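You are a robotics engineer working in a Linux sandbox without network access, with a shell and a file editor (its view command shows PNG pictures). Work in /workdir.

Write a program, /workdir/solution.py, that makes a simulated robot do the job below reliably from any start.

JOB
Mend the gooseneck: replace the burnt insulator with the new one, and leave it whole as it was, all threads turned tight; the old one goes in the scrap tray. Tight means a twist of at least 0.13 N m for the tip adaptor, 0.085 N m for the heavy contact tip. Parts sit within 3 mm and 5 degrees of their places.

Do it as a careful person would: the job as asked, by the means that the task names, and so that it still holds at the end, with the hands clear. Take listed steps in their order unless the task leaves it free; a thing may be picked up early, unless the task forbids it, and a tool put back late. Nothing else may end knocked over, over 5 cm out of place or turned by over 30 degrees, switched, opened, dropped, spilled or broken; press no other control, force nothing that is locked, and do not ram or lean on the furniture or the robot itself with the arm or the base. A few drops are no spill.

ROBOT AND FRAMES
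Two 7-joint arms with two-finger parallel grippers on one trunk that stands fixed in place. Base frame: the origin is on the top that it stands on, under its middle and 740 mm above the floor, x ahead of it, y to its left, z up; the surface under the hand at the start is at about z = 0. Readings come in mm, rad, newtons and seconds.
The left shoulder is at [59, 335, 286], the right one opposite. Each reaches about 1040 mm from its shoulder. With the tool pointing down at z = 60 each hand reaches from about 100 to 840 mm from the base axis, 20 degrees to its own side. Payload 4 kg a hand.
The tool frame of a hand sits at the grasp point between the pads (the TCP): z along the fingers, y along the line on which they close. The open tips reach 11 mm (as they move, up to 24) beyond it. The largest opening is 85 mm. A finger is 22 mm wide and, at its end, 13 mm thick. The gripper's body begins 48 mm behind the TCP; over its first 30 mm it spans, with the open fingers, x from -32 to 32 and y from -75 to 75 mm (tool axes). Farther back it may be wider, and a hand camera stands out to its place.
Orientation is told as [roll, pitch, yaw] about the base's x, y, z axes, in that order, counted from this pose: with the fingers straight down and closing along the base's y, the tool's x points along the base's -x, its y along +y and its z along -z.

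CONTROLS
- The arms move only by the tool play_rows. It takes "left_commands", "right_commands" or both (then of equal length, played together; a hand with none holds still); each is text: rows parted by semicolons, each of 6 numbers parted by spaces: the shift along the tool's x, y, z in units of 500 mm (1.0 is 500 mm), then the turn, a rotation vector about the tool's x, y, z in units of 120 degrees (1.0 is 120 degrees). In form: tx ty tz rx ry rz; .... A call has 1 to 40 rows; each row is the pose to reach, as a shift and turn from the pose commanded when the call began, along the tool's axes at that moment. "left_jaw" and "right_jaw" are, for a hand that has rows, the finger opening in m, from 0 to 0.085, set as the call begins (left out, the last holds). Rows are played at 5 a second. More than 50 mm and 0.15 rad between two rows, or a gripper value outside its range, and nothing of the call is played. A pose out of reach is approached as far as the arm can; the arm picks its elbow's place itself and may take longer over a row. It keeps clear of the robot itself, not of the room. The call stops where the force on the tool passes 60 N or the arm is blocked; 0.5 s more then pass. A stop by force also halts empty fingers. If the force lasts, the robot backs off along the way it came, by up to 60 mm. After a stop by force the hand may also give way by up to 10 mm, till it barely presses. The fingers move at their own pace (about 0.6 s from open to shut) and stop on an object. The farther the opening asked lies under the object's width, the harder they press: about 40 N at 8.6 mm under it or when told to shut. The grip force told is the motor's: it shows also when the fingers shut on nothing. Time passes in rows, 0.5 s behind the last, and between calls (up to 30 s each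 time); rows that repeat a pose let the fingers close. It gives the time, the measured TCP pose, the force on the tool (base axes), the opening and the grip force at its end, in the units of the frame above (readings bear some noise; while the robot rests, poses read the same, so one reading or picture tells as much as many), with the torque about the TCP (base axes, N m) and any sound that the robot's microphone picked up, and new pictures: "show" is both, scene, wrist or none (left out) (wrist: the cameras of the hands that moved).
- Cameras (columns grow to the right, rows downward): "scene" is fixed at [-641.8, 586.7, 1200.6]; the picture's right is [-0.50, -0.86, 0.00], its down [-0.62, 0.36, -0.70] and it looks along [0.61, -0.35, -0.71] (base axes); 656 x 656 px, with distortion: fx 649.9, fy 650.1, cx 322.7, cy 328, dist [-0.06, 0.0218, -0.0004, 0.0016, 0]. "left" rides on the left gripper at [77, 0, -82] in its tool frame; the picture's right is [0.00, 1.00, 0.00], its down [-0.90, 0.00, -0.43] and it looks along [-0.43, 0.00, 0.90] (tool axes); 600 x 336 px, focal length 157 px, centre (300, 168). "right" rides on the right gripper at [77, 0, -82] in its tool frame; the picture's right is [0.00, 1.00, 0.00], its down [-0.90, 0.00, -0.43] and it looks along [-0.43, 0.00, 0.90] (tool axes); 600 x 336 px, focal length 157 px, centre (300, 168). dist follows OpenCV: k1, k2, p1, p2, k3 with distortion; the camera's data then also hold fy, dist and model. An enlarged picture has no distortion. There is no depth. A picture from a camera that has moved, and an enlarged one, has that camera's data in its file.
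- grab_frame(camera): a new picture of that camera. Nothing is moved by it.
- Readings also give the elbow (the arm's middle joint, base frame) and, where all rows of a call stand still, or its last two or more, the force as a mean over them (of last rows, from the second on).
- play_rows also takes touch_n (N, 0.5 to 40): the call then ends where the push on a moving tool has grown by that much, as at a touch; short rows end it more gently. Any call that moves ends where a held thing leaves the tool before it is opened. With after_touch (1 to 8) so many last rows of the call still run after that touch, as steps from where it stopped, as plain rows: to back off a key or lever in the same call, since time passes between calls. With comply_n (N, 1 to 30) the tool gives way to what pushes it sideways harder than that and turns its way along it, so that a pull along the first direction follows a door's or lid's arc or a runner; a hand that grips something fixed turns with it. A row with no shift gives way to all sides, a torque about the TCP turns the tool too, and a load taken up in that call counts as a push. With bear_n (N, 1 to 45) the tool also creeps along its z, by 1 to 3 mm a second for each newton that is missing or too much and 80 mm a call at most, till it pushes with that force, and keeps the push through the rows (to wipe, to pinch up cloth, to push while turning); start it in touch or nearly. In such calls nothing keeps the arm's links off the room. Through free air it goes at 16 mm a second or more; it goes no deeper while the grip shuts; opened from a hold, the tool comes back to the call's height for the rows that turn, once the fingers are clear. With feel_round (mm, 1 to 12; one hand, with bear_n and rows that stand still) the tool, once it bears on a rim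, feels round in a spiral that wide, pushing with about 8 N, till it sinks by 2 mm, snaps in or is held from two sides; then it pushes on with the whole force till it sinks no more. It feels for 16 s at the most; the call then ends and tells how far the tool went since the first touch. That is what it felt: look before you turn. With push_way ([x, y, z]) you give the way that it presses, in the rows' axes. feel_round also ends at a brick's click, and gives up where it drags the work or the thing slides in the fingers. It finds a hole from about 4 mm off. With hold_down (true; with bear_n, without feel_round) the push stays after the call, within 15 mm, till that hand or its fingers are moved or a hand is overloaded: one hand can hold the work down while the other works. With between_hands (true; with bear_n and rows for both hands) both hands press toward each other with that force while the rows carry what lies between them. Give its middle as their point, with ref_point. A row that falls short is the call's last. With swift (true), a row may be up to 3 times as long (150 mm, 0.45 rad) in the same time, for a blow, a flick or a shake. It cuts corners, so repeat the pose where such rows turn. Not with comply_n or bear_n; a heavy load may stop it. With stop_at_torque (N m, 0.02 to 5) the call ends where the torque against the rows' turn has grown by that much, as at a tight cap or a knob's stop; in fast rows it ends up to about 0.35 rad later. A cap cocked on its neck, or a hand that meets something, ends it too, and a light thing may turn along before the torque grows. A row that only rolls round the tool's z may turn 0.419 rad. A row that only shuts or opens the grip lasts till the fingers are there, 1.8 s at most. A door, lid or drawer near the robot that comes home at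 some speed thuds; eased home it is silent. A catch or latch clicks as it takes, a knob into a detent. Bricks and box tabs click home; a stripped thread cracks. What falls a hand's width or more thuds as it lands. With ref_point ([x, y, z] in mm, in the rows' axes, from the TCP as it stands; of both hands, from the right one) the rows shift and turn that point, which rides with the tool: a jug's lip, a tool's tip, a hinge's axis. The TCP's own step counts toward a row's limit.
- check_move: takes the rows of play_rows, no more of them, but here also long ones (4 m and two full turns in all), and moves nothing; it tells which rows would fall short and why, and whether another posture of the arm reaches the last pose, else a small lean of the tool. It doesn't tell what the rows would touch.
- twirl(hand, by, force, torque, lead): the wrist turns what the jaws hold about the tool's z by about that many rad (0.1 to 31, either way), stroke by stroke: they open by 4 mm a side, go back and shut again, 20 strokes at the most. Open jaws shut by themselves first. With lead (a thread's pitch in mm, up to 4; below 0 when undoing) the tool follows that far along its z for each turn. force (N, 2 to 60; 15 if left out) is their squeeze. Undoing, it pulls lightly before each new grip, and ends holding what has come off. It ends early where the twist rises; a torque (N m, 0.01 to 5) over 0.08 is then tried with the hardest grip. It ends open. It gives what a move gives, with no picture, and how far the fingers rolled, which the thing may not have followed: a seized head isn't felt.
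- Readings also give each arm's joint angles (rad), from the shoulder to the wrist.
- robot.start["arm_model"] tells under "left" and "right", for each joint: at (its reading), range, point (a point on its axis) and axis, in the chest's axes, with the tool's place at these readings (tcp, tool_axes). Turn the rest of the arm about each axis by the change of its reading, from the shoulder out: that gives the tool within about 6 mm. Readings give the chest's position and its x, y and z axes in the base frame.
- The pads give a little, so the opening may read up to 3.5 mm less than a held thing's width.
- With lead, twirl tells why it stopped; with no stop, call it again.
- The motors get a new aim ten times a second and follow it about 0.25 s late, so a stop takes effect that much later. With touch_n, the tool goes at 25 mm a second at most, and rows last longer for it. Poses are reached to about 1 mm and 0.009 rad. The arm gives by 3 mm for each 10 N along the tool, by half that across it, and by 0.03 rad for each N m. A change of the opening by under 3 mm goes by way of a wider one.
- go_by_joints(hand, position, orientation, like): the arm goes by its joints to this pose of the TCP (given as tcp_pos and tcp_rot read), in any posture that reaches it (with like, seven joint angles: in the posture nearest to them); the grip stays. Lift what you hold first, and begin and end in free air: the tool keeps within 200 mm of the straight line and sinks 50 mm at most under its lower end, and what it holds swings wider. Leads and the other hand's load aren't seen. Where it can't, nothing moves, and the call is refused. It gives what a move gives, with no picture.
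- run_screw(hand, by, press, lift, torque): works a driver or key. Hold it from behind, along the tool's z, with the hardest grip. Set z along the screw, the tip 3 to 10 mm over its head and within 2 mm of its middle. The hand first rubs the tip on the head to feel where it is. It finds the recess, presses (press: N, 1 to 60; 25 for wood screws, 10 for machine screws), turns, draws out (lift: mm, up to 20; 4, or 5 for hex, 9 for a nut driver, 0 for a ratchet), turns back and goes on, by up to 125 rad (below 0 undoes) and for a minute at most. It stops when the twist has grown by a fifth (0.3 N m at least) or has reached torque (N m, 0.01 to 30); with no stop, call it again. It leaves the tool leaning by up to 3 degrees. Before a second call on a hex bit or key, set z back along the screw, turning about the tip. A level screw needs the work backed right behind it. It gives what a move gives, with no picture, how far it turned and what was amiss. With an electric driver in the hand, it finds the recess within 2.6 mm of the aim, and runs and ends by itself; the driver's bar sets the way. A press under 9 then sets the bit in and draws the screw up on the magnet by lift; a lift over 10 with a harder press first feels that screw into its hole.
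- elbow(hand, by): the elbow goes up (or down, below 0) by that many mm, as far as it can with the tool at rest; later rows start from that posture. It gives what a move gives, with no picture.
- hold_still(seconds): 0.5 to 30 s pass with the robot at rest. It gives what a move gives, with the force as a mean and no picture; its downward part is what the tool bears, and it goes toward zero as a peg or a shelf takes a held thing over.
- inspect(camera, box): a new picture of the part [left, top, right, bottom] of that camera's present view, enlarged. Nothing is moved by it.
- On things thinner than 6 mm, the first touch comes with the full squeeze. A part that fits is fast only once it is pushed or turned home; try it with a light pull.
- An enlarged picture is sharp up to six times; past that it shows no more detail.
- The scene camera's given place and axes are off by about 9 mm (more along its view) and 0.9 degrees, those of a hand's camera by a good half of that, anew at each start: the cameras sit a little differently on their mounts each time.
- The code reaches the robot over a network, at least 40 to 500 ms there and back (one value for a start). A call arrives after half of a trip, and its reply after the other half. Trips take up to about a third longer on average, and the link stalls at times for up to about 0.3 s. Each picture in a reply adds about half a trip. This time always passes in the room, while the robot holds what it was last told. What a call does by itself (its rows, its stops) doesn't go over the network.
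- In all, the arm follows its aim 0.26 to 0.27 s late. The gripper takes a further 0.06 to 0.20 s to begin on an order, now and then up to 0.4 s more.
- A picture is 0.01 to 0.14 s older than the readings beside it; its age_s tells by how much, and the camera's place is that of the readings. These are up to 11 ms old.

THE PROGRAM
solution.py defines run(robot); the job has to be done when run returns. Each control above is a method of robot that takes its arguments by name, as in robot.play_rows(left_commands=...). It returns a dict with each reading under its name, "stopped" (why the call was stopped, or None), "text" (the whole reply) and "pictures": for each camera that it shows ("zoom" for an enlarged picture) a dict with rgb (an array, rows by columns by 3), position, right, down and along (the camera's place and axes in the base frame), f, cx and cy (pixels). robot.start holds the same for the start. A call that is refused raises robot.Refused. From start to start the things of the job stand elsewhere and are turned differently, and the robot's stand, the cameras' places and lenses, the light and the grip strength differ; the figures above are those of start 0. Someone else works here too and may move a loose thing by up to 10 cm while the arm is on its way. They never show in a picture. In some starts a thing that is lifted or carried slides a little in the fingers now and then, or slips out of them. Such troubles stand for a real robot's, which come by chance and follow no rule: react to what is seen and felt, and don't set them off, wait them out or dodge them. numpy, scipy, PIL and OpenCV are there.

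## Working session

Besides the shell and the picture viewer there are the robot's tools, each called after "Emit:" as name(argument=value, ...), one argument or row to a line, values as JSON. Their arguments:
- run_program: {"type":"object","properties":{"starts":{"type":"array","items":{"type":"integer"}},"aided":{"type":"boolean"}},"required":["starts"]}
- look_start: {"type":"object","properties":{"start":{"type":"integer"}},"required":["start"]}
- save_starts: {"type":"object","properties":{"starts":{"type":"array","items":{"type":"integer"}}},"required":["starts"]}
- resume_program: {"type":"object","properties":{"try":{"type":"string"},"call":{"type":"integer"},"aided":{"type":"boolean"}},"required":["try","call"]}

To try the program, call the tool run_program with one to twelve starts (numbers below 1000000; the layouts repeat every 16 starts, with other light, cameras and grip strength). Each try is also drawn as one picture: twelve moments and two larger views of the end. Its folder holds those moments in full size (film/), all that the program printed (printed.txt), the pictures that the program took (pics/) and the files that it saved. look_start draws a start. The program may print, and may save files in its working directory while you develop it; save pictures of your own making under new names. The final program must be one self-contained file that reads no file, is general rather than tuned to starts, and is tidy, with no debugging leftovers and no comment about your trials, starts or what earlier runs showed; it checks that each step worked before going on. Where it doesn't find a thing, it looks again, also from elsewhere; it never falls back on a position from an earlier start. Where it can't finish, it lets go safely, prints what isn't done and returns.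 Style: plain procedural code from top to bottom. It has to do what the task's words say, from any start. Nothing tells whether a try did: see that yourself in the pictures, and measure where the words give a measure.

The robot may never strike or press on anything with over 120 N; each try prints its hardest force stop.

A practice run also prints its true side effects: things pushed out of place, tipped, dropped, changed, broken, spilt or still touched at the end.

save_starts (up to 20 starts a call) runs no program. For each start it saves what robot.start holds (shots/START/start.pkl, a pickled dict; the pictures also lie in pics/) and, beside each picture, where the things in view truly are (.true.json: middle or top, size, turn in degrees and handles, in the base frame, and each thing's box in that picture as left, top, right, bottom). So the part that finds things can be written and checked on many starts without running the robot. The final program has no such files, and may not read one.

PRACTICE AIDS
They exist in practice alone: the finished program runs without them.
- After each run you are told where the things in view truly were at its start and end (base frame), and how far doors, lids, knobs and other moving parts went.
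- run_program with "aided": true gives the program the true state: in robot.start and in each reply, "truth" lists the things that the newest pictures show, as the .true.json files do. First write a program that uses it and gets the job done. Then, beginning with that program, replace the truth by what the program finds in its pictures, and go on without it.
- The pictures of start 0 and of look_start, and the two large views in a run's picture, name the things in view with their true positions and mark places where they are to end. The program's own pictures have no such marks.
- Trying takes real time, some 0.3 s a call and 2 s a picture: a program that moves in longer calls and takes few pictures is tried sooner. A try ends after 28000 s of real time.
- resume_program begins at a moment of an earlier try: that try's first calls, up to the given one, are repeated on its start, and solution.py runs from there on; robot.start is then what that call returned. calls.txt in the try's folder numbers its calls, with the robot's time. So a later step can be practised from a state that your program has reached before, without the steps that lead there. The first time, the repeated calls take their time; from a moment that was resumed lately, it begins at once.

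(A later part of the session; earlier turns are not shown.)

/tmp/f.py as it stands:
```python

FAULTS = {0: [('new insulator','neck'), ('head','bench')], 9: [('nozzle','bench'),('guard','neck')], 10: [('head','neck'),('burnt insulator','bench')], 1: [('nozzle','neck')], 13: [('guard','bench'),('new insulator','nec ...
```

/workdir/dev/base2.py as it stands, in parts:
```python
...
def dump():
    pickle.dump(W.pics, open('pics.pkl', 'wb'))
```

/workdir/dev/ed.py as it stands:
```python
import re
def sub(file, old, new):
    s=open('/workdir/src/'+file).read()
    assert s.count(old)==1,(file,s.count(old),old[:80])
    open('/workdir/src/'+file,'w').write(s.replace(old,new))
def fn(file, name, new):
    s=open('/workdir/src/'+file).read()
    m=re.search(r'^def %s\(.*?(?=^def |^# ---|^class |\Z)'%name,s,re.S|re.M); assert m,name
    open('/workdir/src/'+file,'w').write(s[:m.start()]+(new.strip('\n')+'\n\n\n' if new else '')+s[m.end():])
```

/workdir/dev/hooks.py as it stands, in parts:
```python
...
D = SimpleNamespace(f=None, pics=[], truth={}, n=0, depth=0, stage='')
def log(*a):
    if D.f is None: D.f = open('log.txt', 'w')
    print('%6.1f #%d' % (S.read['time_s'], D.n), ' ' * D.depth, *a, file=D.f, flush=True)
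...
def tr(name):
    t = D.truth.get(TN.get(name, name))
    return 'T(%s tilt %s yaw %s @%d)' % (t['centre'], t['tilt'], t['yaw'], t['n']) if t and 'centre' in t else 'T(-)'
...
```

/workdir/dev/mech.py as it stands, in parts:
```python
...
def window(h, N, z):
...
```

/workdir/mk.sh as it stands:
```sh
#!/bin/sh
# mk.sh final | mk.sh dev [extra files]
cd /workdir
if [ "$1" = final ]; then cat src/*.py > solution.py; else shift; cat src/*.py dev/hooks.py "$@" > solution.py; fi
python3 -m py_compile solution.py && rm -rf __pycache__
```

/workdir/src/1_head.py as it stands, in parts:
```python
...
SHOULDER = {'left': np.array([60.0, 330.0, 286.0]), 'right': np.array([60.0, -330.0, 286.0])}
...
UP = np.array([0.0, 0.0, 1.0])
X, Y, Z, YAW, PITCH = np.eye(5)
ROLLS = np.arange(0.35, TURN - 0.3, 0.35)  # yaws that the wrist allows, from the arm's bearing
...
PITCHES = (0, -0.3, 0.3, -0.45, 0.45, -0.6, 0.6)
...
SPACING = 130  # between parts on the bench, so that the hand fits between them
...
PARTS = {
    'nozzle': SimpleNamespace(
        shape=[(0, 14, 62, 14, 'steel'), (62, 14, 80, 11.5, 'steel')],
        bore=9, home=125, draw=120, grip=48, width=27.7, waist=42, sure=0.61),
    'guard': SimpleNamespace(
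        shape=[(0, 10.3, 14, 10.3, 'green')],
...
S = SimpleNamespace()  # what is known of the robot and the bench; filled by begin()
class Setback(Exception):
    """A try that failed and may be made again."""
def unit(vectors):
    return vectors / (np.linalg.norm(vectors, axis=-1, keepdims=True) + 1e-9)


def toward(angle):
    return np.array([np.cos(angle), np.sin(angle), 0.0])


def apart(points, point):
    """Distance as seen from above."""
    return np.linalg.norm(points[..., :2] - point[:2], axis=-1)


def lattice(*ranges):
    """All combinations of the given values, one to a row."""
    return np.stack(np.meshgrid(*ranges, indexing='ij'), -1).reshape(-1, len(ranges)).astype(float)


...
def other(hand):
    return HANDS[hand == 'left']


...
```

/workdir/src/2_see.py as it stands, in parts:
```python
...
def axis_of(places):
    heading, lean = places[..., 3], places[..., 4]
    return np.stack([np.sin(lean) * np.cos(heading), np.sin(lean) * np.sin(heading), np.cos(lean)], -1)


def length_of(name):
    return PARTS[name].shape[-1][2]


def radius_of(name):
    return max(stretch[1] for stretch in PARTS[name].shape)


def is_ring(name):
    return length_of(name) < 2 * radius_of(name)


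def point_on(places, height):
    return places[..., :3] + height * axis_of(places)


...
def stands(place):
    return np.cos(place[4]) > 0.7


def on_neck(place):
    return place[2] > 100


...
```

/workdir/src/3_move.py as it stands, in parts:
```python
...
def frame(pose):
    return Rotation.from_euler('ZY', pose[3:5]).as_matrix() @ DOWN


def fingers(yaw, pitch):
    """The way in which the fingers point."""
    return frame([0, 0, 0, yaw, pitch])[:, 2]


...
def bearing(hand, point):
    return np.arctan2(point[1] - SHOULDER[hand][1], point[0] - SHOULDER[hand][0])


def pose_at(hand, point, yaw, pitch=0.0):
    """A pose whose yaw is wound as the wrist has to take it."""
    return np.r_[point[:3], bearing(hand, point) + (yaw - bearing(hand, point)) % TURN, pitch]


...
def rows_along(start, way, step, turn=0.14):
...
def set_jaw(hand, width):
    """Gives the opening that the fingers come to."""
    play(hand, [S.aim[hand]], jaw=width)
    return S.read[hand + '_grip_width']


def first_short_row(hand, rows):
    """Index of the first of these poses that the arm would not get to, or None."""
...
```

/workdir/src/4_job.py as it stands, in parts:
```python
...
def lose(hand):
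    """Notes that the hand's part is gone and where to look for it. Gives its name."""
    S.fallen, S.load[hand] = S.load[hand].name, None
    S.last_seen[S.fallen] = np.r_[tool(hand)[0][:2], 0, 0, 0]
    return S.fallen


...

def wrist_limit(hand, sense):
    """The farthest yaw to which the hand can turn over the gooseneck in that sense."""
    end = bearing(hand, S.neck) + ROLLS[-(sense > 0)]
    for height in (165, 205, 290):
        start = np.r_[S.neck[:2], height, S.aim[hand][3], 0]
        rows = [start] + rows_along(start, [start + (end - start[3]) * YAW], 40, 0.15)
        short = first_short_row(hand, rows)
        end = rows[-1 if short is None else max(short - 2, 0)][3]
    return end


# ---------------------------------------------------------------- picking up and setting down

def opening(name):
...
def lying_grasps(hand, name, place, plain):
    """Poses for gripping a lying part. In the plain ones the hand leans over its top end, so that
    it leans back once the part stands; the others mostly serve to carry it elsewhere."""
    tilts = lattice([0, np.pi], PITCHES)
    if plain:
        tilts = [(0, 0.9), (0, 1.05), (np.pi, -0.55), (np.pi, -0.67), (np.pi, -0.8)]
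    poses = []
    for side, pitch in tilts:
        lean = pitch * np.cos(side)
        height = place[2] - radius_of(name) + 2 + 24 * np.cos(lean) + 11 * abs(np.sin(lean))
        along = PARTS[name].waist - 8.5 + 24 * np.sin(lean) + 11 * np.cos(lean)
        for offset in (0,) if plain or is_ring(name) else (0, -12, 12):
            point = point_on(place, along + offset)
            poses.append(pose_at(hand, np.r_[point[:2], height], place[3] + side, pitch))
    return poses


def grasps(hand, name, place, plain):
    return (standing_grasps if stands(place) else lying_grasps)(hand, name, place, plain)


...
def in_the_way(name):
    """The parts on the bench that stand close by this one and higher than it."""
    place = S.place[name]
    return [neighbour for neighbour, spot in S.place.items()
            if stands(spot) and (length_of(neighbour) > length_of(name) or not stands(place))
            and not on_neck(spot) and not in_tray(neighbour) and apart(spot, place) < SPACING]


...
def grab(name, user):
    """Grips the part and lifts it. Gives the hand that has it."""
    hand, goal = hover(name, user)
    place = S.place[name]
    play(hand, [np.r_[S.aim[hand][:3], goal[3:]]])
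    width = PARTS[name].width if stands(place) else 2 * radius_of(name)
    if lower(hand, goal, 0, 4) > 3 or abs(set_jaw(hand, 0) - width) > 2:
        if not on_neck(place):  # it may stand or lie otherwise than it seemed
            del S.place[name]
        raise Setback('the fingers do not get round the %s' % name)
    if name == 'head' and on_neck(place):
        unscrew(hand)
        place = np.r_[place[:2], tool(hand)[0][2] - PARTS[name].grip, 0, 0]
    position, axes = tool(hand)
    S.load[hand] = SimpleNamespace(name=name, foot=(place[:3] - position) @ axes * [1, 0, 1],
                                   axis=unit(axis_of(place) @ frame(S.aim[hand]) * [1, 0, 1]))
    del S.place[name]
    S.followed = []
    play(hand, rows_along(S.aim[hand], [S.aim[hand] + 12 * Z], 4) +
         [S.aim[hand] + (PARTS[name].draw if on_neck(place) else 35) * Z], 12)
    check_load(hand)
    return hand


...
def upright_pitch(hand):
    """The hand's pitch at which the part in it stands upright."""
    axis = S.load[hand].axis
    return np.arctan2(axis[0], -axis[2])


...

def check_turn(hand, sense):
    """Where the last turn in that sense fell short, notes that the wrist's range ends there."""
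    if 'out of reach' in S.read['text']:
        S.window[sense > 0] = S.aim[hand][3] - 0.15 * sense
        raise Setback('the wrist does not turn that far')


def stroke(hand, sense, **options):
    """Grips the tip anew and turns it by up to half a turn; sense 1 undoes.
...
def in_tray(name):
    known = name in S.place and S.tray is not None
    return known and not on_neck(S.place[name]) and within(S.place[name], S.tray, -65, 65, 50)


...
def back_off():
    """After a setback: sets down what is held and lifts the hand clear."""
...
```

```bash
cd /workdir && grep -n -B32 -A26 "SETBACK the wrist does not" runs/040_start106/log.txt | cut -c1-250; grep -n wrist_limit runs/040_start106/log.txt
```

```text
210- 340.3 #186    = refine _ new insulator _ [1] 1.0 -> 0.87 mid [210.38 291.94 132.  ] [0. 0.] T(-)
211- 340.3 #186  > put_on head
212- 340.3 #186   > grab head right
213- 346.6 #188     . r [310.7  48.1 123.6] [-0.   -0.    0.67] F [-0.2, -0.6, 0.5] Mz 0.0 w 33.1 e51 J0.8,0.6,-0.3,1.7,0.2,0.8,2.6 {'right_jaw': 0.0334} 
214- 346.6 #188    = go right [1] 55 33.4 -> [307.25  46.75  69.5    6.95   0.  ]
215- 346.6 #189    = refine _ head _ [2] 1.0 -> 0.65 mid [307.5  47.   52.5] [0. 0.] T(-)
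216- 348.6 #191    . r [310.9  48.1 123.8] [ 0.   -0.    0.67] F [0.8, -0.3, 0.0] Mz 0.0 w 33.1 e52 J0.8,0.6,-0.3,1.7,0.2,0.8,2.6  
217- 349.8 #192     . r [307.   46.5 123.6] [ 0.   -0.    0.67] F [0.3, -1.0, -0.8] Mz 0.04 w 33.1 e51 J0.8,0.6,-0.3,1.8,0.2,0.8,2.6  
218- 353.4 #193     . r [304.6  45.6  70.5] [-0.   -0.    0.67] F [0.7, 0.5, 0.0] Mz 0.0 w 33.1 e50 J0.8,0.7,-0.3,1.8,0.2,0.7,2.6 {'touch_n': 3} 
219- 353.4 #193    = lower right [307.5   47.    69.5    6.95   0.  ] 0 4 -> 0.0
220- 354.9 #194    . r [304.4  45.5  70. ] [ 0.   -0.    0.67] F [0.0, -0.2, -0.9] Mz 0.01 w 12.0 e50 J0.8,0.7,-0.3,1.8,0.2,0.7,2.6 {'right_jaw': 0.0} 
221- 356.7 #195    . r [303.6  46.6 105.9] [ 0.   -0.    0.67] F [-0.6, 0.5, -0.6] Mz -0.02 w 12.0 e52 J0.8,0.6,-0.3,1.8,0.2,0.8,2.6  
222- 360.7 #197    . r [206.5 292.9 238.4] [-0.   0.   0.3] F [0.1, -0.7, -1.1] Mz -0.03 w 12.0 e28 J1.3,0.9,-0.2,0.7,0.2,1.6,2.0  
223- 360.7 #197   = go right [13] 35 -> [207.3  290.99 204.51   6.58  -0.  ]
224- 361.9 #198    . r [208.2 290.2 239.1] [-0.   0.   0.3] F [-0.6, 0.1, -1.5] Mz -0.03 w 12.0 e28 J1.3,0.9,-0.2,0.7,0.2,1.6,2.0  
225- 365.7 #199    . r [208.5 289.5 210.3] [-0.   0.   0.3] F [1.5, -0.2, 1.1] Mz 0.02 w 12.0 e32 J1.3,0.9,-0.2,0.8,0.2,1.5,2.0 {'touch_n': 3} ['TOUCH']
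226- 365.7 #199   = lower right [207.3  290.99 204.51   6.58  -0.  ] 3 2.5 -> 5.8
227- 370.8 #200   . r [207.7 291.3 203.4] [-0.   0.   0.3] F [-1.5, -0.3, 0.5] Mz 0.02 w 12.0 e34 J1.3,0.9,-0.2,0.8,0.2,1.5,2.0 {'feel_round': 4, 'bear_n': 10} ['the right tool went since the first touch: [-0.6, 2.5, -6.8]', 'stopped in row 3 (right 
228- 370.8 #200   > release right [210.38 291.94 134.5    0.     0.  ]
229- 372.3 #201    . r [207.6 291.3 203.3] [-0.   0.   0.3] F [-0.2, -0.6, -0.3] Mz 0.03 w 34.0 e32 J1.3,0.9,-0.2,0.8,0.2,1.5,2.0 {'right_jaw': 0.0334} 
230- 374.1 #202    . r [207.3 291.1 259.1] [-0.   0.   0.3] F [0.4, 0.8, -0.1] Mz 0.04 w 34.0 e28 J1.3,0.9,-0.2,0.6,0.2,1.6,2.0  
231- 374.1 #203    = refine _ head _ [1] 1.0 -> 0.57 mid [210.38 291.94 185.5 ] [0. 0.] T(-)
232- 374.1 #203  > screw_in_head
233- 376.7 #205    . r [210.3 292.2 258.1] [-0.   0.   0.3] F [0.0, 0.0, 0.6] Mz 0.03 w 34.0 e26 J1.3,0.9,-0.2,0.6,0.2,1.6,2.0 {'right_jaw': 0.0334} 
234- 376.7 #205   = go right [5] 55 33.4 -> [210.38 291.94 202.5    6.58   0.  ]
235- 376.7 #206   = refine _ head _ [1] 1.0 -> 0.56 mid [210.38 291.94 185.  ] [0. 0.] T(-)
236- 378.8 #208    . r [210.3 292.2 258.2] [-0.   0.   0.3] F [-0.3, 0.1, 0.1] Mz 0.04 w 34.0 e26 J1.3,0.9,-0.2,0.6,0.2,1.6,2.0  
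237- 382.4 #209    . r [210.2 292.  201.7] [-0.   0.   0.3] F [0.5, 0.6, 0.9] Mz -0.01 w 34.0 e33 J1.2,0.9,-0.2,0.8,0.2,1.5,2.0 {'touch_n': 3} 
238- 382.4 #209   = lower right [210.38 291.94 202.     6.58   0.  ] 0 4 -> 0.0
239- 384.1 #210   . r [210.1 292.  201.7] [-0.   0.   0.3] F [0.6, -0.5, 0.3] Mz -0.03 w 26.0 e34 J1.2,0.9,-0.2,0.8,0.2,1.5,2.0 {'right_jaw': 0.026} 
240- 385.5 #211   . r [210.  292.2 201.7] [-0.   0.   0.3] F [0.1, 1.3, -0.7] Mz -0.02 w 12.2 e34 J1.2,0.9,-0.2,0.8,0.2,1.5,2.0 {'right_jaw': 0.0} 
241- 387.9 #212   . r [210.  292.1 201.6] [ 0.    0.   -0.16] F [0.1, 1.3, -1.7] Mz -0.01 w 12.2 e26 J1.3,0.9,-0.2,0.8,0.1,1.5,1.6 {'stop_at_torque': 0.1} ['right hand out of reach, approached as far as the arm can: row 4 (row 4: the arm would meet t
242: 387.9 #212   SETBACK the wrist does not turn that far
243- 387.9 #212  > back_off
244- 390.1 #213   . r [210.1 292.2 202.1] [-0.    0.   -0.16] F [0.1, 0.6, -0.5] Mz 0.04 w 45.9 e26 J1.3,0.9,-0.2,0.8,0.1,1.5,1.6 {'right_jaw': np.float64(0.046)} 
245- 391.7 #214   . r [210.1 291.5 258.7] [ 0.    0.   -0.16] F [-1.2, 0.5, -0.8] Mz 0.01 w 45.9 e21 J1.3,0.9,-0.2,0.6,0.1,1.6,1.6  
246- 391.7 #214  > screw_in_head
247- 391.7 #214   = go right [0] 55 33.4 -> None
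248- 391.7 #214   = go left [0] 55 33.4 -> None
249- 391.7 #214   > grab nozzle right
250- 395.0 #216     . r [309.6 243.5 118.7] [-0.   -0.    0.47] F [-0.5, -0.1, 0.6] Mz 0.0 w 42.8 e45 J1.0,0.9,-0.3,1.0,0.2,1.2,2.3 {'right_jaw': 0.043} 
251- 395.0 #216    = go right [11] 72 43 -> [309.75 243.    48.     6.76   0.  ]
252- 395.0 #217    = refine _ nozzle _ [2] 1.0 -> 0.82 mid [309.75 243.    40.  ] [0. 0.] T(-)
253- 396.9 #219    . r [309.6 243.6 119. ] [-0.   -0.    0.47] F [0.5, -0.2, -0.7] Mz 0.02 w 42.8 e45 J1.0,0.9,-0.3,1.0,0.2,1.2,2.3  
254- 398.1 #220     . r [310.5 243.  118.9] [ 0.   -0.    0.47] F [0.1, -0.8, 0.1] Mz 0.0 w 42.8 e44 J1.0,0.9,-0.3,1.0,0.2,1.2,2.3  
255- 402.6 #221     . r [309.3 242.1  48.5] [ 0.   -0.    0.47] F [0.0, -0.2, -0.8] Mz 0.04 w 42.8 e49 J1.0,1.0,-0.3,1.1,0.3,1.1,2.3 {'touch_n': 3} 
256- 402.6 #221    = lower right [309.75 243.    48.     6.76   0.  ] 0 4 -> 0.0
257- 404.0 #222    . r [309.2 242.2  48.2] [ 0.   -0.    0.47] F [-0.2, 0.3, 1.2] Mz 0.01 w 27.4 e50 J1.0,1.0,-0.3,1.1,0.3,1.1,2.3 {'right_jaw': 0.0} 
258- 405.8 #223    . r [310.8 241.2  85.4] [-0.   -0.    0.47] F [-0.5, -0.6, -1.2] Mz -0.03 w 27.4 e45 J1.0,1.0,-0.3,1.1,0.2,1.1,2.3  
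259- 405.8 #223   > set_down right right
260- 409.5 #225     . r [353.9 262.8  90.2] [ 0.    0.   -0.27] F [-1.1, -0.1, -1.4] Mz 0.02 w 27.4 e18 J1.1,1.0,-0.1,0.8,0.1,1.3,1.7  
261- 409.5 #225    = go right [6] 45 -> [354.27 265.2   48.2    6.01  -0.  ]
262- 410.7 #226     . r [354.5 264.6  91.5] [ 0.    0.   -0.27] F [-0.6, 0.2, -1.0] Mz -0.01 w 27.4 e20 J1.1,1.1,-0.1,0.8,0.1,1.3,1.7  
263- 415.7 #227     . r [355.5 268.   48.1] [ 0.    0.   -0.27] F [0.2, 1.0, -0.1] Mz 0.0 w 27.4 e21 J1.1,1.1,-0.1,0.8,0.1,1.2,1.7 {'touch_n': 3} ['TOUCH']
264- 415.7 #227    = lower right [354.27 265.2   48.2    6.01  -0.  ] 16 2.5 -> -0.1
265- 415.7 #227    > release right [355.   265.     0.     0.26   0.  ]
266- 417.0 #228     . r [354.5 268.5  48.1] [ 0.    0.   -0.27] F [-0.3, 0.3, -0.4] Mz -0.04 w 43.4 e20 J1.1,1.1,-0.1,0.8,0.1,1.2,1.7 {'right_jaw': 0.043} 
267- 419.0 #229     . r [355.2 267.4 120.6] [ 0.    0.   -0.27] F [-0.1, 0.0, 0.7] Mz 0.02 w 43.4 e21 J1.1,1.0,-0.1,0.8,0.1,1.3,1.7  
268- 419.0 #230     = refine _ nozzle _ [2] 1.0 -> 0.90 mid [356.25 267.75  40.  ] [0.26 0.  ] T(-)
40:  64.7 #45   = wrist_limit right -1 -> 20.0
41:  64.7 #48   = wrist_limit right 1 -> 341.0
```

```bash
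cd /workdir && grep -n -B14 -A1 "TROUBLE drop" runs/040_start102/log.txt runs/040_start100/log.txt | cut -d/ -f3- | cut -c9-250
```

```text
45-  62.8 #49   = find_leaflet [9] -> [ -50.   -395.      1.63] T(-)
46-  62.8 #49  > take_off nozzle
47-  62.8 #49   > grab nozzle left
48-  71.1 #51     . l [ 107.4 -205.9  245.5] [ 0.    0.   -2.87] F [0.3, 1.1, 0.3] Mz 0.01 w 43.2 e22 J1.6,0.6,0.2,1.2,-0.1,1.3,-1.7 {'left_jaw': 0.043} 
49-  71.1 #51    = go left [3] 72 43 -> [ 108.01 -205.72  173.      3.42    0.  ]
50-  71.1 #52    = refine _ nozzle _ [1] 1.0 -> 0.82 mid [ 108.01 -205.72  165.  ] [0. 0.] T(-)
51-  72.7 #54    . l [ 107.5 -205.8  245.6] [ 0.    0.   -2.87] F [0.3, 0.4, 0.7] Mz 0.0 w 43.2 e22 J1.6,0.6,0.2,1.2,-0.1,1.3,-1.7  
52-  73.8 #55     . l [ 108.5 -206.1  245.5] [ 0.    0.   -2.87] F [0.5, 0.2, -0.1] Mz 0.0 w 43.2 e20 J1.6,0.6,0.2,1.2,-0.1,1.3,-1.7  
53-  78.2 #56     . l [ 108.7 -205.6  172.5] [-0.    0.   -2.87] F [0.6, 0.5, -0.5] Mz -0.01 w 43.2 e23 J1.6,0.7,0.2,1.4,-0.1,1.1,-1.6 {'touch_n': 3} 
54-  78.2 #56    = lower left [ 108.01 -205.72  173.      3.42    0.  ] 0 4 -> 0.0
55-  79.5 #57    . l [ 108.7 -205.8  172.8] [-0.    0.   -2.86] F [-0.6, 0.9, -0.4] Mz 0.0 w 27.6 e24 J1.6,0.7,0.2,1.4,-0.1,1.1,-1.7 {'left_jaw': 0.0} ['heard: pop']
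56-  82.7 #58    . l [ 108.3 -204.9  292.9] [-0.    0.   -2.86] F [-0.1, 0.2, -1.5] Mz -0.04 w 27.6 e22 J1.6,0.6,0.2,1.1,-0.1,1.5,-1.7  
57-  82.7 #58   > set_down left left
58-  86.2 #60     . l [ 210.6 -160.9  122. ] [-0.01  0.   -3.01] F [-0.3, -0.6, -1.1] Mz 0.01 w 0.0 e22 J1.4,0.7,0.2,1.5,-0.1,1.0,-1.3  ['heard: thud', 'stopped in row 12 (left hand): the held thing left the tool; the commanded pose is now th
59:  86.2 #60     TROUBLE drop
60-  86.2 #60     SETBACK the nozzle slipped out of the fingers

331- 469.3 #282    = refine _ new insulator _ [2] 1.0 -> 0.97 mid [  28.75 -184.75    8.  ] [0. 0.] T(-)
332- 469.3 #282    = refine _ new insulator _ [3] 1.0 -> 0.64 mid [  28.5  -185.25   10.5 ] [1.76 1.57] T(-)
333- 478.6 #284     . l [  28.9 -186.9   82.9] [-0.    0.   -0.23] F [-0.5, 0.3, 0.0] Mz 0.0 w 36.4 e-192 J1.1,1.0,-1.1,1.5,1.0,1.2,1.0 {'left_jaw': 0.036} 
334- 478.6 #284    = go left [1] 55 36.0 -> [  28.75 -184.75   26.5    -0.23    0.  ]
335- 478.6 #285    = refine _ new insulator _ [2] 1.0 -> 0.97 mid [  28.75 -185.      8.  ] [0. 0.] T(-)
336- 478.6 #285    = refine _ new insulator _ [3] 1.0 -> 0.81 mid [  27.5 -185.    10.5] [1.29 1.57] T(-)
337- 480.2 #287    . l [  28.9 -187.    83.2] [-0.    0.   -0.23] F [0.8, 0.1, 0.0] Mz -0.02 w 36.4 e-190 J1.1,1.0,-1.1,1.5,1.0,1.2,1.0  
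338- 481.4 #288     . l [  28.5 -185.1   82.3] [-0.    0.   -0.23] F [-1.2, 0.8, 0.3] Mz -0.02 w 36.4 e-194 J1.1,1.0,-1.1,1.5,1.0,1.2,1.0  
339- 484.9 #289     . l [  28.7 -183.6   27.5] [-0.    0.   -0.23] F [0.0, 0.4, 0.2] Mz 0.0 w 36.4 e-196 J1.1,1.1,-1.0,1.6,1.0,1.1,1.0 {'touch_n': 3} 
340- 484.9 #289    = lower left [  28.75 -185.     26.5    -0.23    0.  ] 0 4 -> 0.0
341- 486.2 #290    . l [  28.9 -183.7   27.7] [-0.    0.   -0.23] F [-0.3, 1.1, 0.2] Mz 0.03 w 20.8 e-196 J1.1,1.1,-1.0,1.6,1.0,1.1,1.0 {'left_jaw': 0.0} 
342- 488.0 #291    . l [  29.5 -183.8   62.7] [-0.    0.   -0.23] F [-0.6, 0.6, 0.0] Mz -0.01 w 20.8 e-197 J1.1,1.1,-1.1,1.6,1.0,1.1,1.0  
343- 490.6 #292    . l [  29.6 -184.3   62.6] [-0.    0.   -0.23] F [-0.3, 0.0, 0.4] Mz -0.01 w 20.8 e-42 J1.5,0.8,-0.2,1.6,0.2,0.8,1.6 {'hand': 'left', 'by': 92.41550924800143} 
344- 496.4 #294    . l [  86.8 -202.1  260.8] [0.   0.   2.17] F [-1.4, 0.9, 0.4] Mz 0.01 w 0.0 e30 J1.7,0.6,0.3,1.2,-0.2,1.4,-0.4  ['heard: thud', 'stopped in row 24 (left hand): the held thing left the tool; the commanded pose is now the me
345: 496.4 #294    TROUBLE drop
346- 496.4 #294    SETBACK the new insulator slipped out of the fingers

288- 469.9 #257    . l [ 203.8 -286.5  252. ] [-0.    0.01  1.46] F [-0.3, 0.5, 0.1] Mz -0.01 w 36.0 e-23 J1.3,0.9,-0.2,0.7,0.1,1.6,0.3  
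289- 469.9 #258    = refine _ guard _ [1] 1.0 -> 0.71 mid [ 203.31 -285.44  178.75] [0. 0.] T(-)
290- 469.9 #258  > put_on nozzle
291- 469.9 #258   > grab nozzle left
292- 472.9 #260     . l [ 292.1 -219.   121.2] [0.01 0.   1.62] F [-0.4, 0.3, 0.5] Mz 0.02 w 43.1 e-30 J1.1,0.8,-0.2,1.2,0.1,1.1,0.3 {'left_jaw': 0.043} 
293- 472.9 #260    = go left [11] 72 43 -> [ 292.25 -219.5    48.      1.63    0.  ]
294- 472.9 #261    = refine _ nozzle _ [2] 1.0 -> 0.85 mid [ 292.25 -219.25   40.  ] [0. 0.] T(-)
295- 474.1 #263    . l [ 292.1 -219.   121.4] [0.   0.   1.62] F [-0.3, 0.2, -0.5] Mz -0.01 w 43.1 e-30 J1.1,0.8,-0.2,1.2,0.1,1.1,0.3  
296- 475.1 #264     . l [ 292.1 -219.2  120.3] [0.01 0.   1.62] F [-0.9, 0.1, -0.6] Mz -0.01 w 43.1 e-30 J1.1,0.8,-0.2,1.2,0.1,1.1,0.3  
297- 479.3 #265     . l [ 291.9 -219.1   47.8] [0.01 0.   1.62] F [-0.4, 0.2, 0.1] Mz 0.03 w 43.1 e-34 J1.1,0.9,-0.2,1.2,0.1,1.0,0.3 {'touch_n': 3} 
298- 479.3 #265    = lower left [ 292.25 -219.25   48.      1.63    0.  ] 0 4 -> 0.0
299- 480.5 #266    . l [ 291.9 -219.1   48.2] [0.   0.   1.64] F [0.2, -0.1, 0.3] Mz 0.02 w 27.6 e-35 J1.1,0.9,-0.2,1.2,0.1,1.0,0.2 {'left_jaw': 0.0} 
300- 482.1 #267    . l [ 291.1 -219.8   81.9] [0.01 0.   1.64] F [0.5, 0.4, -0.7] Mz 0.0 w 27.6 e-32 J1.1,0.9,-0.2,1.2,0.1,1.0,0.2  
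301- 485.3 #269    . l [ 201.9 -284.5  293.2] [ 0.   -0.    1.46] F [0.6, 0.3, -1.4] Mz 0.02 w 0.0 e-21 J1.3,0.9,-0.2,0.6,0.2,1.7,0.3  ['heard: thud, thud', 'stopped in row 12 (left hand): the held thing left the tool; the commanded pose is n
302: 485.3 #269    TROUBLE drop
303- 485.3 #269    SETBACK the nozzle slipped out of the fingers
```

```bash
cd /workdir && sed -n 241p runs/040_start106/log.txt | cut -c100-700; sed -n 9,16p runs/040_start106/log.txt | cut -c1-220; grep -n " \. l " runs/040_start106/log.txt | cut -c1-220| tail -8; grep -n "unscrew" -A14 runs/040_start106/log.txt | cut -c1-170; grep -n "'elbow'\|'by'" runs/040_start106/log.txt | cut -c1-200
```

```text
.3,0.9,-0.2,0.8,0.1,1.5,1.6 {'stop_at_torque': 0.1} ['right hand out of reach, approached as far as the arm can: row 4 (row 4: the arm would meet the other arm; short by 1.0 mm and 0.087 rad)']
  25.1 #20   = find_gooseneck [6] -> [210. 295.   4.] T(-)
  25.1 #20  > measure_the_gooseneck
  25.1 #20    > rest left
  34.0 #21     . l [127.7 549.7 440.2] [ 0.   -0.   -1.87] F [0.6, 0.7, 0.1] Mz 0.03 w 85.1 e6 J-1.4,-0.2,-0.1,1.6,-0.0,1.7,0.0 {'hand': 'left'} 
  37.4 #22     . l [-269.5  590.9  440.2] [ 0.    0.   -0.67] F [0.4, -0.5, -0.7] Mz 0.02 w 85.1 e1 J-2.4,0.3,0.1,1.1,-0.0,1.8,0.0 {'hand': 'left'} 
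  42.0 #24    . r [209.1 293.6 243.6] [-0.    0.    2.74] F [-0.8, -0.4, 0.8] Mz 0.03 w 50.3 e-45 J1.5,0.9,0.5,0.7,-0.4,1.6,-1.6 {'right_jaw': 0.05} 
  42.0 #24   = go right [17] -> [210.   295.   245.     2.74   0.  ]
  42.0 #24   > align_camera right nozzle
2:   2.2 #2   . l [322.1 438.1 468.4] [-0.    0.   -0.65] F [1.0, -0.9, 0.5] Mz -0.02 w 85.1 e-4 J-0.4,-0.1,0.0,1.4,-0.0,1.8,-2.1  
3:   7.1 #5   . l [320.5 438.4 468.2] [ 0.   -0.   -2.75] F [-0.1, 0.0, -0.5] Mz -0.01 w 85.1 e-7 J-0.3,-0.1,0.1,1.4,0.0,1.8,-0.0  
4:  11.9 #8   . l [320.9 438.2 468.1] [ 0.   -0.    1.44] F [0.1, 0.8, 0.2] Mz 0.01 w 85.1 e-12 J-0.2,-0.1,0.2,1.4,0.0,1.8,2.1  
12:  34.0 #21     . l [127.7 549.7 440.2] [ 0.   -0.   -1.87] F [0.6, 0.7, 0.1] Mz 0.03 w 85.1 e6 J-1.4,-0.2,-0.1,1.6,-0.0,1.7,0.0 {'hand': 'left'} 
13:  37.4 #22     . l [-269.5  590.9  440.2] [ 0.    0.   -0.67] F [0.4, -0.5, -0.7] Mz 0.02 w 85.1 e1 J-2.4,0.3,0.1,1.1,-0.0,1.8,0.0 {'hand': 'left'} 
110: 159.8 #100    > unscrew right
111- 161.3 #101     . r [209.7 292.3 198.6] [-0.    0.    2.37] F [0.8, -0.2, 0.1] Mz -0.03 w 12.0 e-60 J1.5,0.9,0.6,0.8,-0.4,1.5,-1.9 {'touch_n': 4} ['TOUCH']
112- 162.3 #102     . r [209.7 292.3 198.6] [-0.    0.    2.37] F [-0.3, 0.7, 0.2] Mz 0.0 w 12.0 e-57 J1.5,0.9,0.6,0.8,-0.4,1.5,-1.9  
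113- 163.9 #103     . r [209.7 292.3 198.6] [-0.    0.    2.37] F [0.2, -0.2, -1.0] Mz 0.02 w 26.0 e-57 J1.5,0.9,0.6,0.8,-0.4,1.5,-1.9 {'right_jaw': 0.026} 
114- 165.6 #104     . r [209.7 292.3 198.6] [-0.    0.    2.37] F [0.7, -0.2, -0.7] Mz 0.02 w 11.8 e-57 J1.5,0.9,0.6,0.8,-0.4,1.5,-1.9 {'right_jaw': 0.0} 
115- 171.2 #105     . r [210.  292.2 199.3] [-0.   -0.   -0.77] F [-1.2, -2.0, 0.0] Mz -0.01 w 11.8 e14 J1.3,0.9,-0.1,0.8,0.1,1.4,1.0  
116- 172.9 #106     . r [210.  292.2 199.3] [-0.   -0.   -0.77] F [0.6, -0.7, -0.8] Mz 0.02 w 11.8 e14 J1.3,0.9,-0.1,0.8,0.1,1.4,1.0 {'touch_n': 4} ['TOUCH']
117- 173.9 #107     . r [210.  292.2 199.3] [-0.   -0.   -0.77] F [1.2, -4.8, -0.9] Mz 0.02 w 11.8 e14 J1.3,0.9,-0.1,0.8,0.1,1.5,1.0  
118- 180.2 #108     . r [209.  293.4 200.1] [-0.   -0.    2.37] F [0.2, -0.1, 0.3] Mz -0.01 w 26.1 e-54 J1.5,0.9,0.5,0.8,-0.4,1.5,-1.9 {'right_jaw': 0.026} 
119- 181.6 #109     . r [208.9 293.2 199.6] [ 0.   -0.    2.37] F [-0.6, -0.2, -0.3] Mz 0.0 w 12.1 e-52 J1.5,0.9,0.5,0.8,-0.4,1.5,-1.9 {'right_jaw': 0.0} 
120- 187.1 #110     . r [210.8 291.3 200.1] [-0.   -0.01 -0.77] F [-0.1, -5.0, -0.7] Mz 0.01 w 12.1 e19 J1.3,0.9,-0.1,0.8,0.1,1.5,1.0  
121- 188.8 #111     . r [210.7 291.3 200.1] [-0.   -0.01 -0.77] F [-0.7, -4.0, -0.1] Mz 0.0 w 12.1 e17 J1.3,0.9,-0.1,0.8,0.1,1.5,1.0 {'touch_n': 4} ['TOUCH']
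122- 189.8 #112     . r [210.7 291.2 200.1] [ 0.   -0.01 -0.78] F [0.0, -3.5, -0.7] Mz -0.02 w 12.1 e19 J1.3,0.9,-0.1,0.8,0.1,1.4,1.0  
123- 196.3 #113     . r [209.3 292.9 200.8] [-0.   -0.    2.36] F [0.0, 0.5, 0.2] Mz 0.03 w 26.0 e-49 J1.5,0.9,0.5,0.8,-0.4,1.5,-1.9 {'right_jaw': 0.026} 
124- 197.5 #114     . r [209.3 292.5 201. ] [-0.   -0.    2.37] F [-0.6, -2.2, 1.9] Mz -0.02 w 12.0 e-49 J1.5,0.9,0.5,0.8,-0.4,1.5,-1.9 {'right_jaw': 0.0} 
158: 270.6 #140     . r [307.5  47.3 123.5] [0.   0.   0.66] F [-0.1, -0.4, -0.3] Mz -0.02 w 34.4 e50 J0.8,0.6,-0.3,1.8,0.2,0.8,2.6 {'hand': 'right', 'by': 10.68177382211178} 
```

View /workdir/runs/040_start106/film.png

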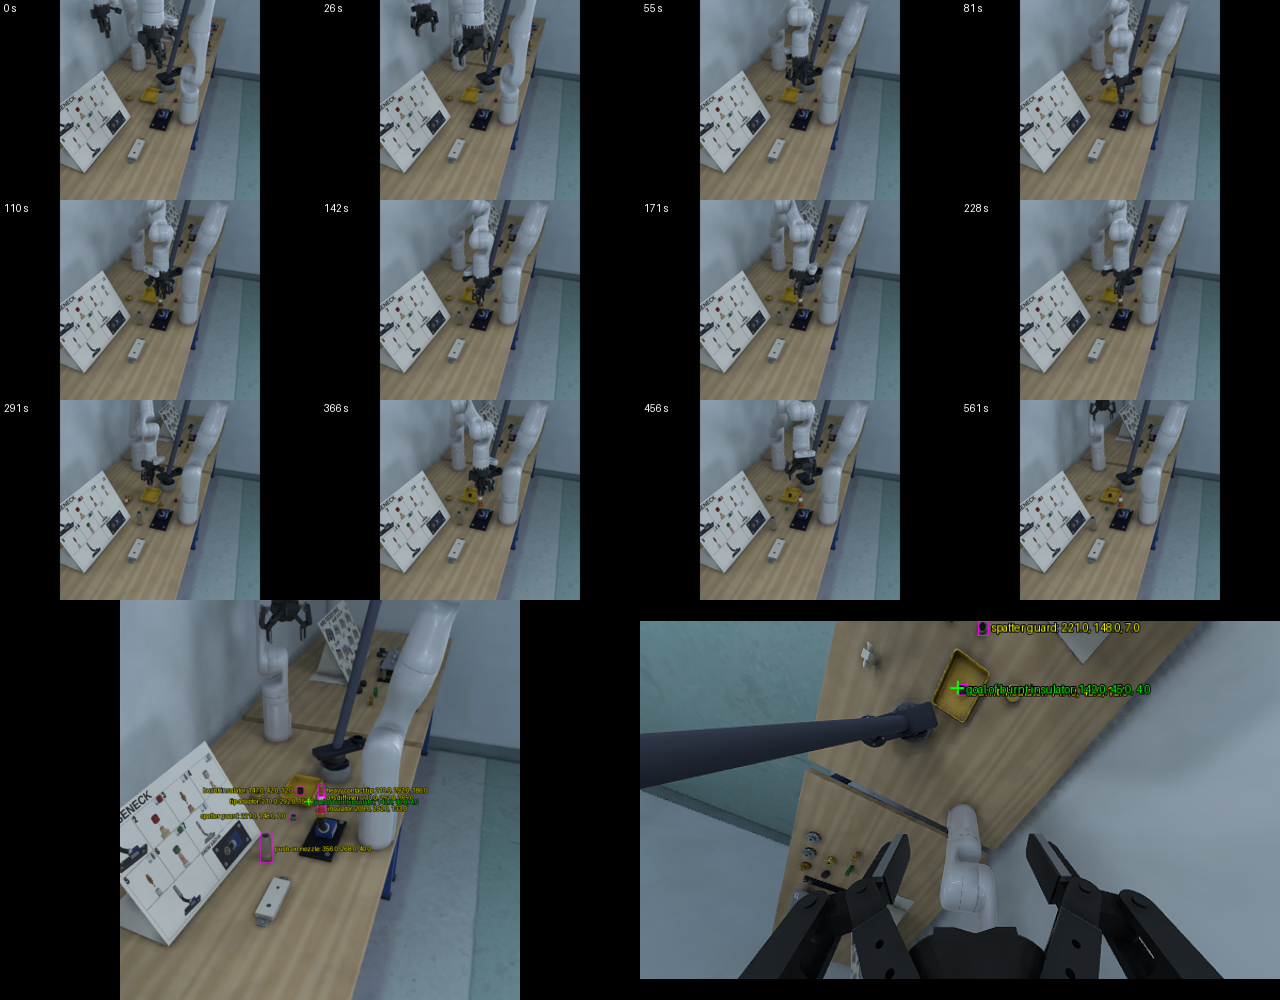

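```bash
cd /workdir && python3 - <<'E'
exec(open('dev/ed.py').read())
fn('4_job.py','check_turn','''
def check_turn(hand, sense):
    """Where the last turn in that sense fell short, cuts the wrist's range and keeps its larger part."""
    if 'out of reach' in S.read['text']:
        low, high = S.aim[hand][3] + np.sort(sense * np.array([-0.15, 0.5]))
        S.window = max([S.window[0], low], [high, S.window[1]], key=lambda ends: ends[1] - ends[0])
        raise Setback('the wrist does not turn that far')
''')
fn('4_job.py','wrist_limit','''
def wrist_limit(hand, sense):
    """The farthest yaw to which the hand can turn over the gooseneck in that sense, with a little
    room to spare toward the other arm."""
    end = bearing(hand, S.neck) + ROLLS[-(sense > 0)]
    spot = S.neck[:2] + 5 * unit(SHOULDER[other(hand)][:2] - S.neck[:2])
    for height in (165, 205, 290):
        start = np.r_[spot, height, S.aim[hand][3], 0]
        rows = [start] + rows_along(start, [start + (end - start[3]) * YAW], 40, 0.15)
        short = first_short_row(hand, rows)
        end = rows[-1 if short is None else max(short - 2, 0)][3]
    return end
''')
sub('4_job.py','''    return [neighbour for neighbour, spot in S.place.items()
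            if stands(spot) and (length_of(neighbour) > length_of(name) or not stands(place))
            and not on_neck(spot) and not in_tray(neighbour) and apart(spot, place) < SPACING]
''','''    return [neighbour for neighbour, spot in S.place.items()
            if stands(spot) and (length_of(neighbour) > length_of(name) or not stands(place))
            and not (on_neck(spot) or on_neck(place) or in_tray(neighbour)) and apart(spot, place) < SPACING]
''')
sub('4_job.py','''            poses.append(pose_at(hand, np.r_[point[:2], height], place[3] + side, pitch))
    return poses
''','''            poses.append(pose_at(hand, np.r_[point[:2], height], place[3] + side, pitch))
    if is_ring(name) and not plain:  # by its end faces, for where it has rolled against something
        for yaw, pitch, offset in lattice(place[3] + np.array([-0.5, 0.5]) * np.pi, PITCHES, [0, -6, 6]):
            pads = point_on(place, PARTS[name].waist) + offset * toward(yaw) + 2.5 * bool(pitch) * UP
            poses.append(pose_at(hand, pads - 15.5 * fingers(yaw, pitch), yaw, pitch))
    return poses
''')
sub('4_job.py','''    width = PARTS[name].width if stands(place) else 2 * radius_of(name)
''','''    by_ends = abs(axis_of(place) @ frame(goal)[:, 1]) > 0.7
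    width = PARTS[name].width if stands(place) else length_of(name) if by_ends else 2 * radius_of(name)
''')
sub('4_job.py','''    S.load[hand] = SimpleNamespace(name=name, foot=(place[:3] - position) @ axes * [1, 0, 1],
                                   axis=unit(axis_of(place) @ frame(S.aim[hand]) * [1, 0, 1]))
''','''    centred = [1, by_ends, 1]  # the pads centre the part between them
    S.load[hand] = SimpleNamespace(name=name, foot=(place[:3] - position) @ axes * centred,
                                   axis=unit(axis_of(place) @ frame(S.aim[hand]) * centred))
''')
sub('4_job.py','''    """The hand's pitch at which the part in it stands upright."""
    axis = S.load[hand].axis
    return np.arctan2(axis[0], -axis[2])''','''    """The hand's pitch at which the part in it stands upright; a right angle if there is none."""
    x, y, z = S.load[hand].axis
    return np.pi / 2 if abs(y) > 0.7 else np.arctan2(x, -z)''')
E
awk 'length>110{print FILENAME": "FNR": "length}' src/*.py
cat > dev/rdrop.py <<'E'

# ---- random drops (practice only): opens the fingers somewhere along a carry; ends at the first dead end
import os as _os
_begin = begin
def begin(robot):
    _begin(robot)
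    D.rng = np.random.default_rng(int(robot.start['pictures']['left']['rgb'].sum()) % 100000 + SEED); D.drops = 0; D.calm = 0; D.last = None
_play = play
def play(hand, way, step=40, jaw=None, **options):
    load = S.load[hand]
    if load and step == 40 and not options and len(way) > 3 and D.drops < MAXDROPS:
        D.calm -= 1
        if D.calm < 0 and load.name in DROPPABLE and D.rng.random() < RATE:
            rows = rows_along(S.aim[hand], way, step); k = int(D.rng.integers(1, len(rows) - 1))
            _play(hand, rows[:k]); S.load[hand] = None
            _play(hand, rows[k:k + 3], jaw=48); D.drops += 1; D.calm = 2
            log('INJECT', load.name, rows[k][:3].round()); D.last = load.name
            set_jaw(hand, 0); S.load[hand] = load
            raise Setback('the %s slipped out of the fingers' % lose(hand))
    return _play(hand, way, step, jaw, **options)
_back_off = back_off
def persist(step, *arguments):
    for attempt in range(9):
        try:
            if attempt: back_off()
            step(*arguments); return True
        except (Setback, S.robot.Refused) as setback:
            print('Setback:', setback, tr(D.last) if D.last and 'slipped' not in str(setback) else '')
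            if 'no hand can' in str(setback) or 'not to be seen' in str(setback):
                pickle.dump({k: v for k, v in vars(S).items() if k not in ('robot', 'read', 'views', 'first_view')}, open('state.pkl', 'wb'))
                raise SystemExit
    raise SystemExit
E
echo "
SEED, RATE, MAXDROPS, DROPPABLE = 1, 0.6, 6, list(PARTS)" > /tmp/f.py; ./mk.sh dev /tmp/f.py dev/rdrop.py
```

```text
(no output)
```

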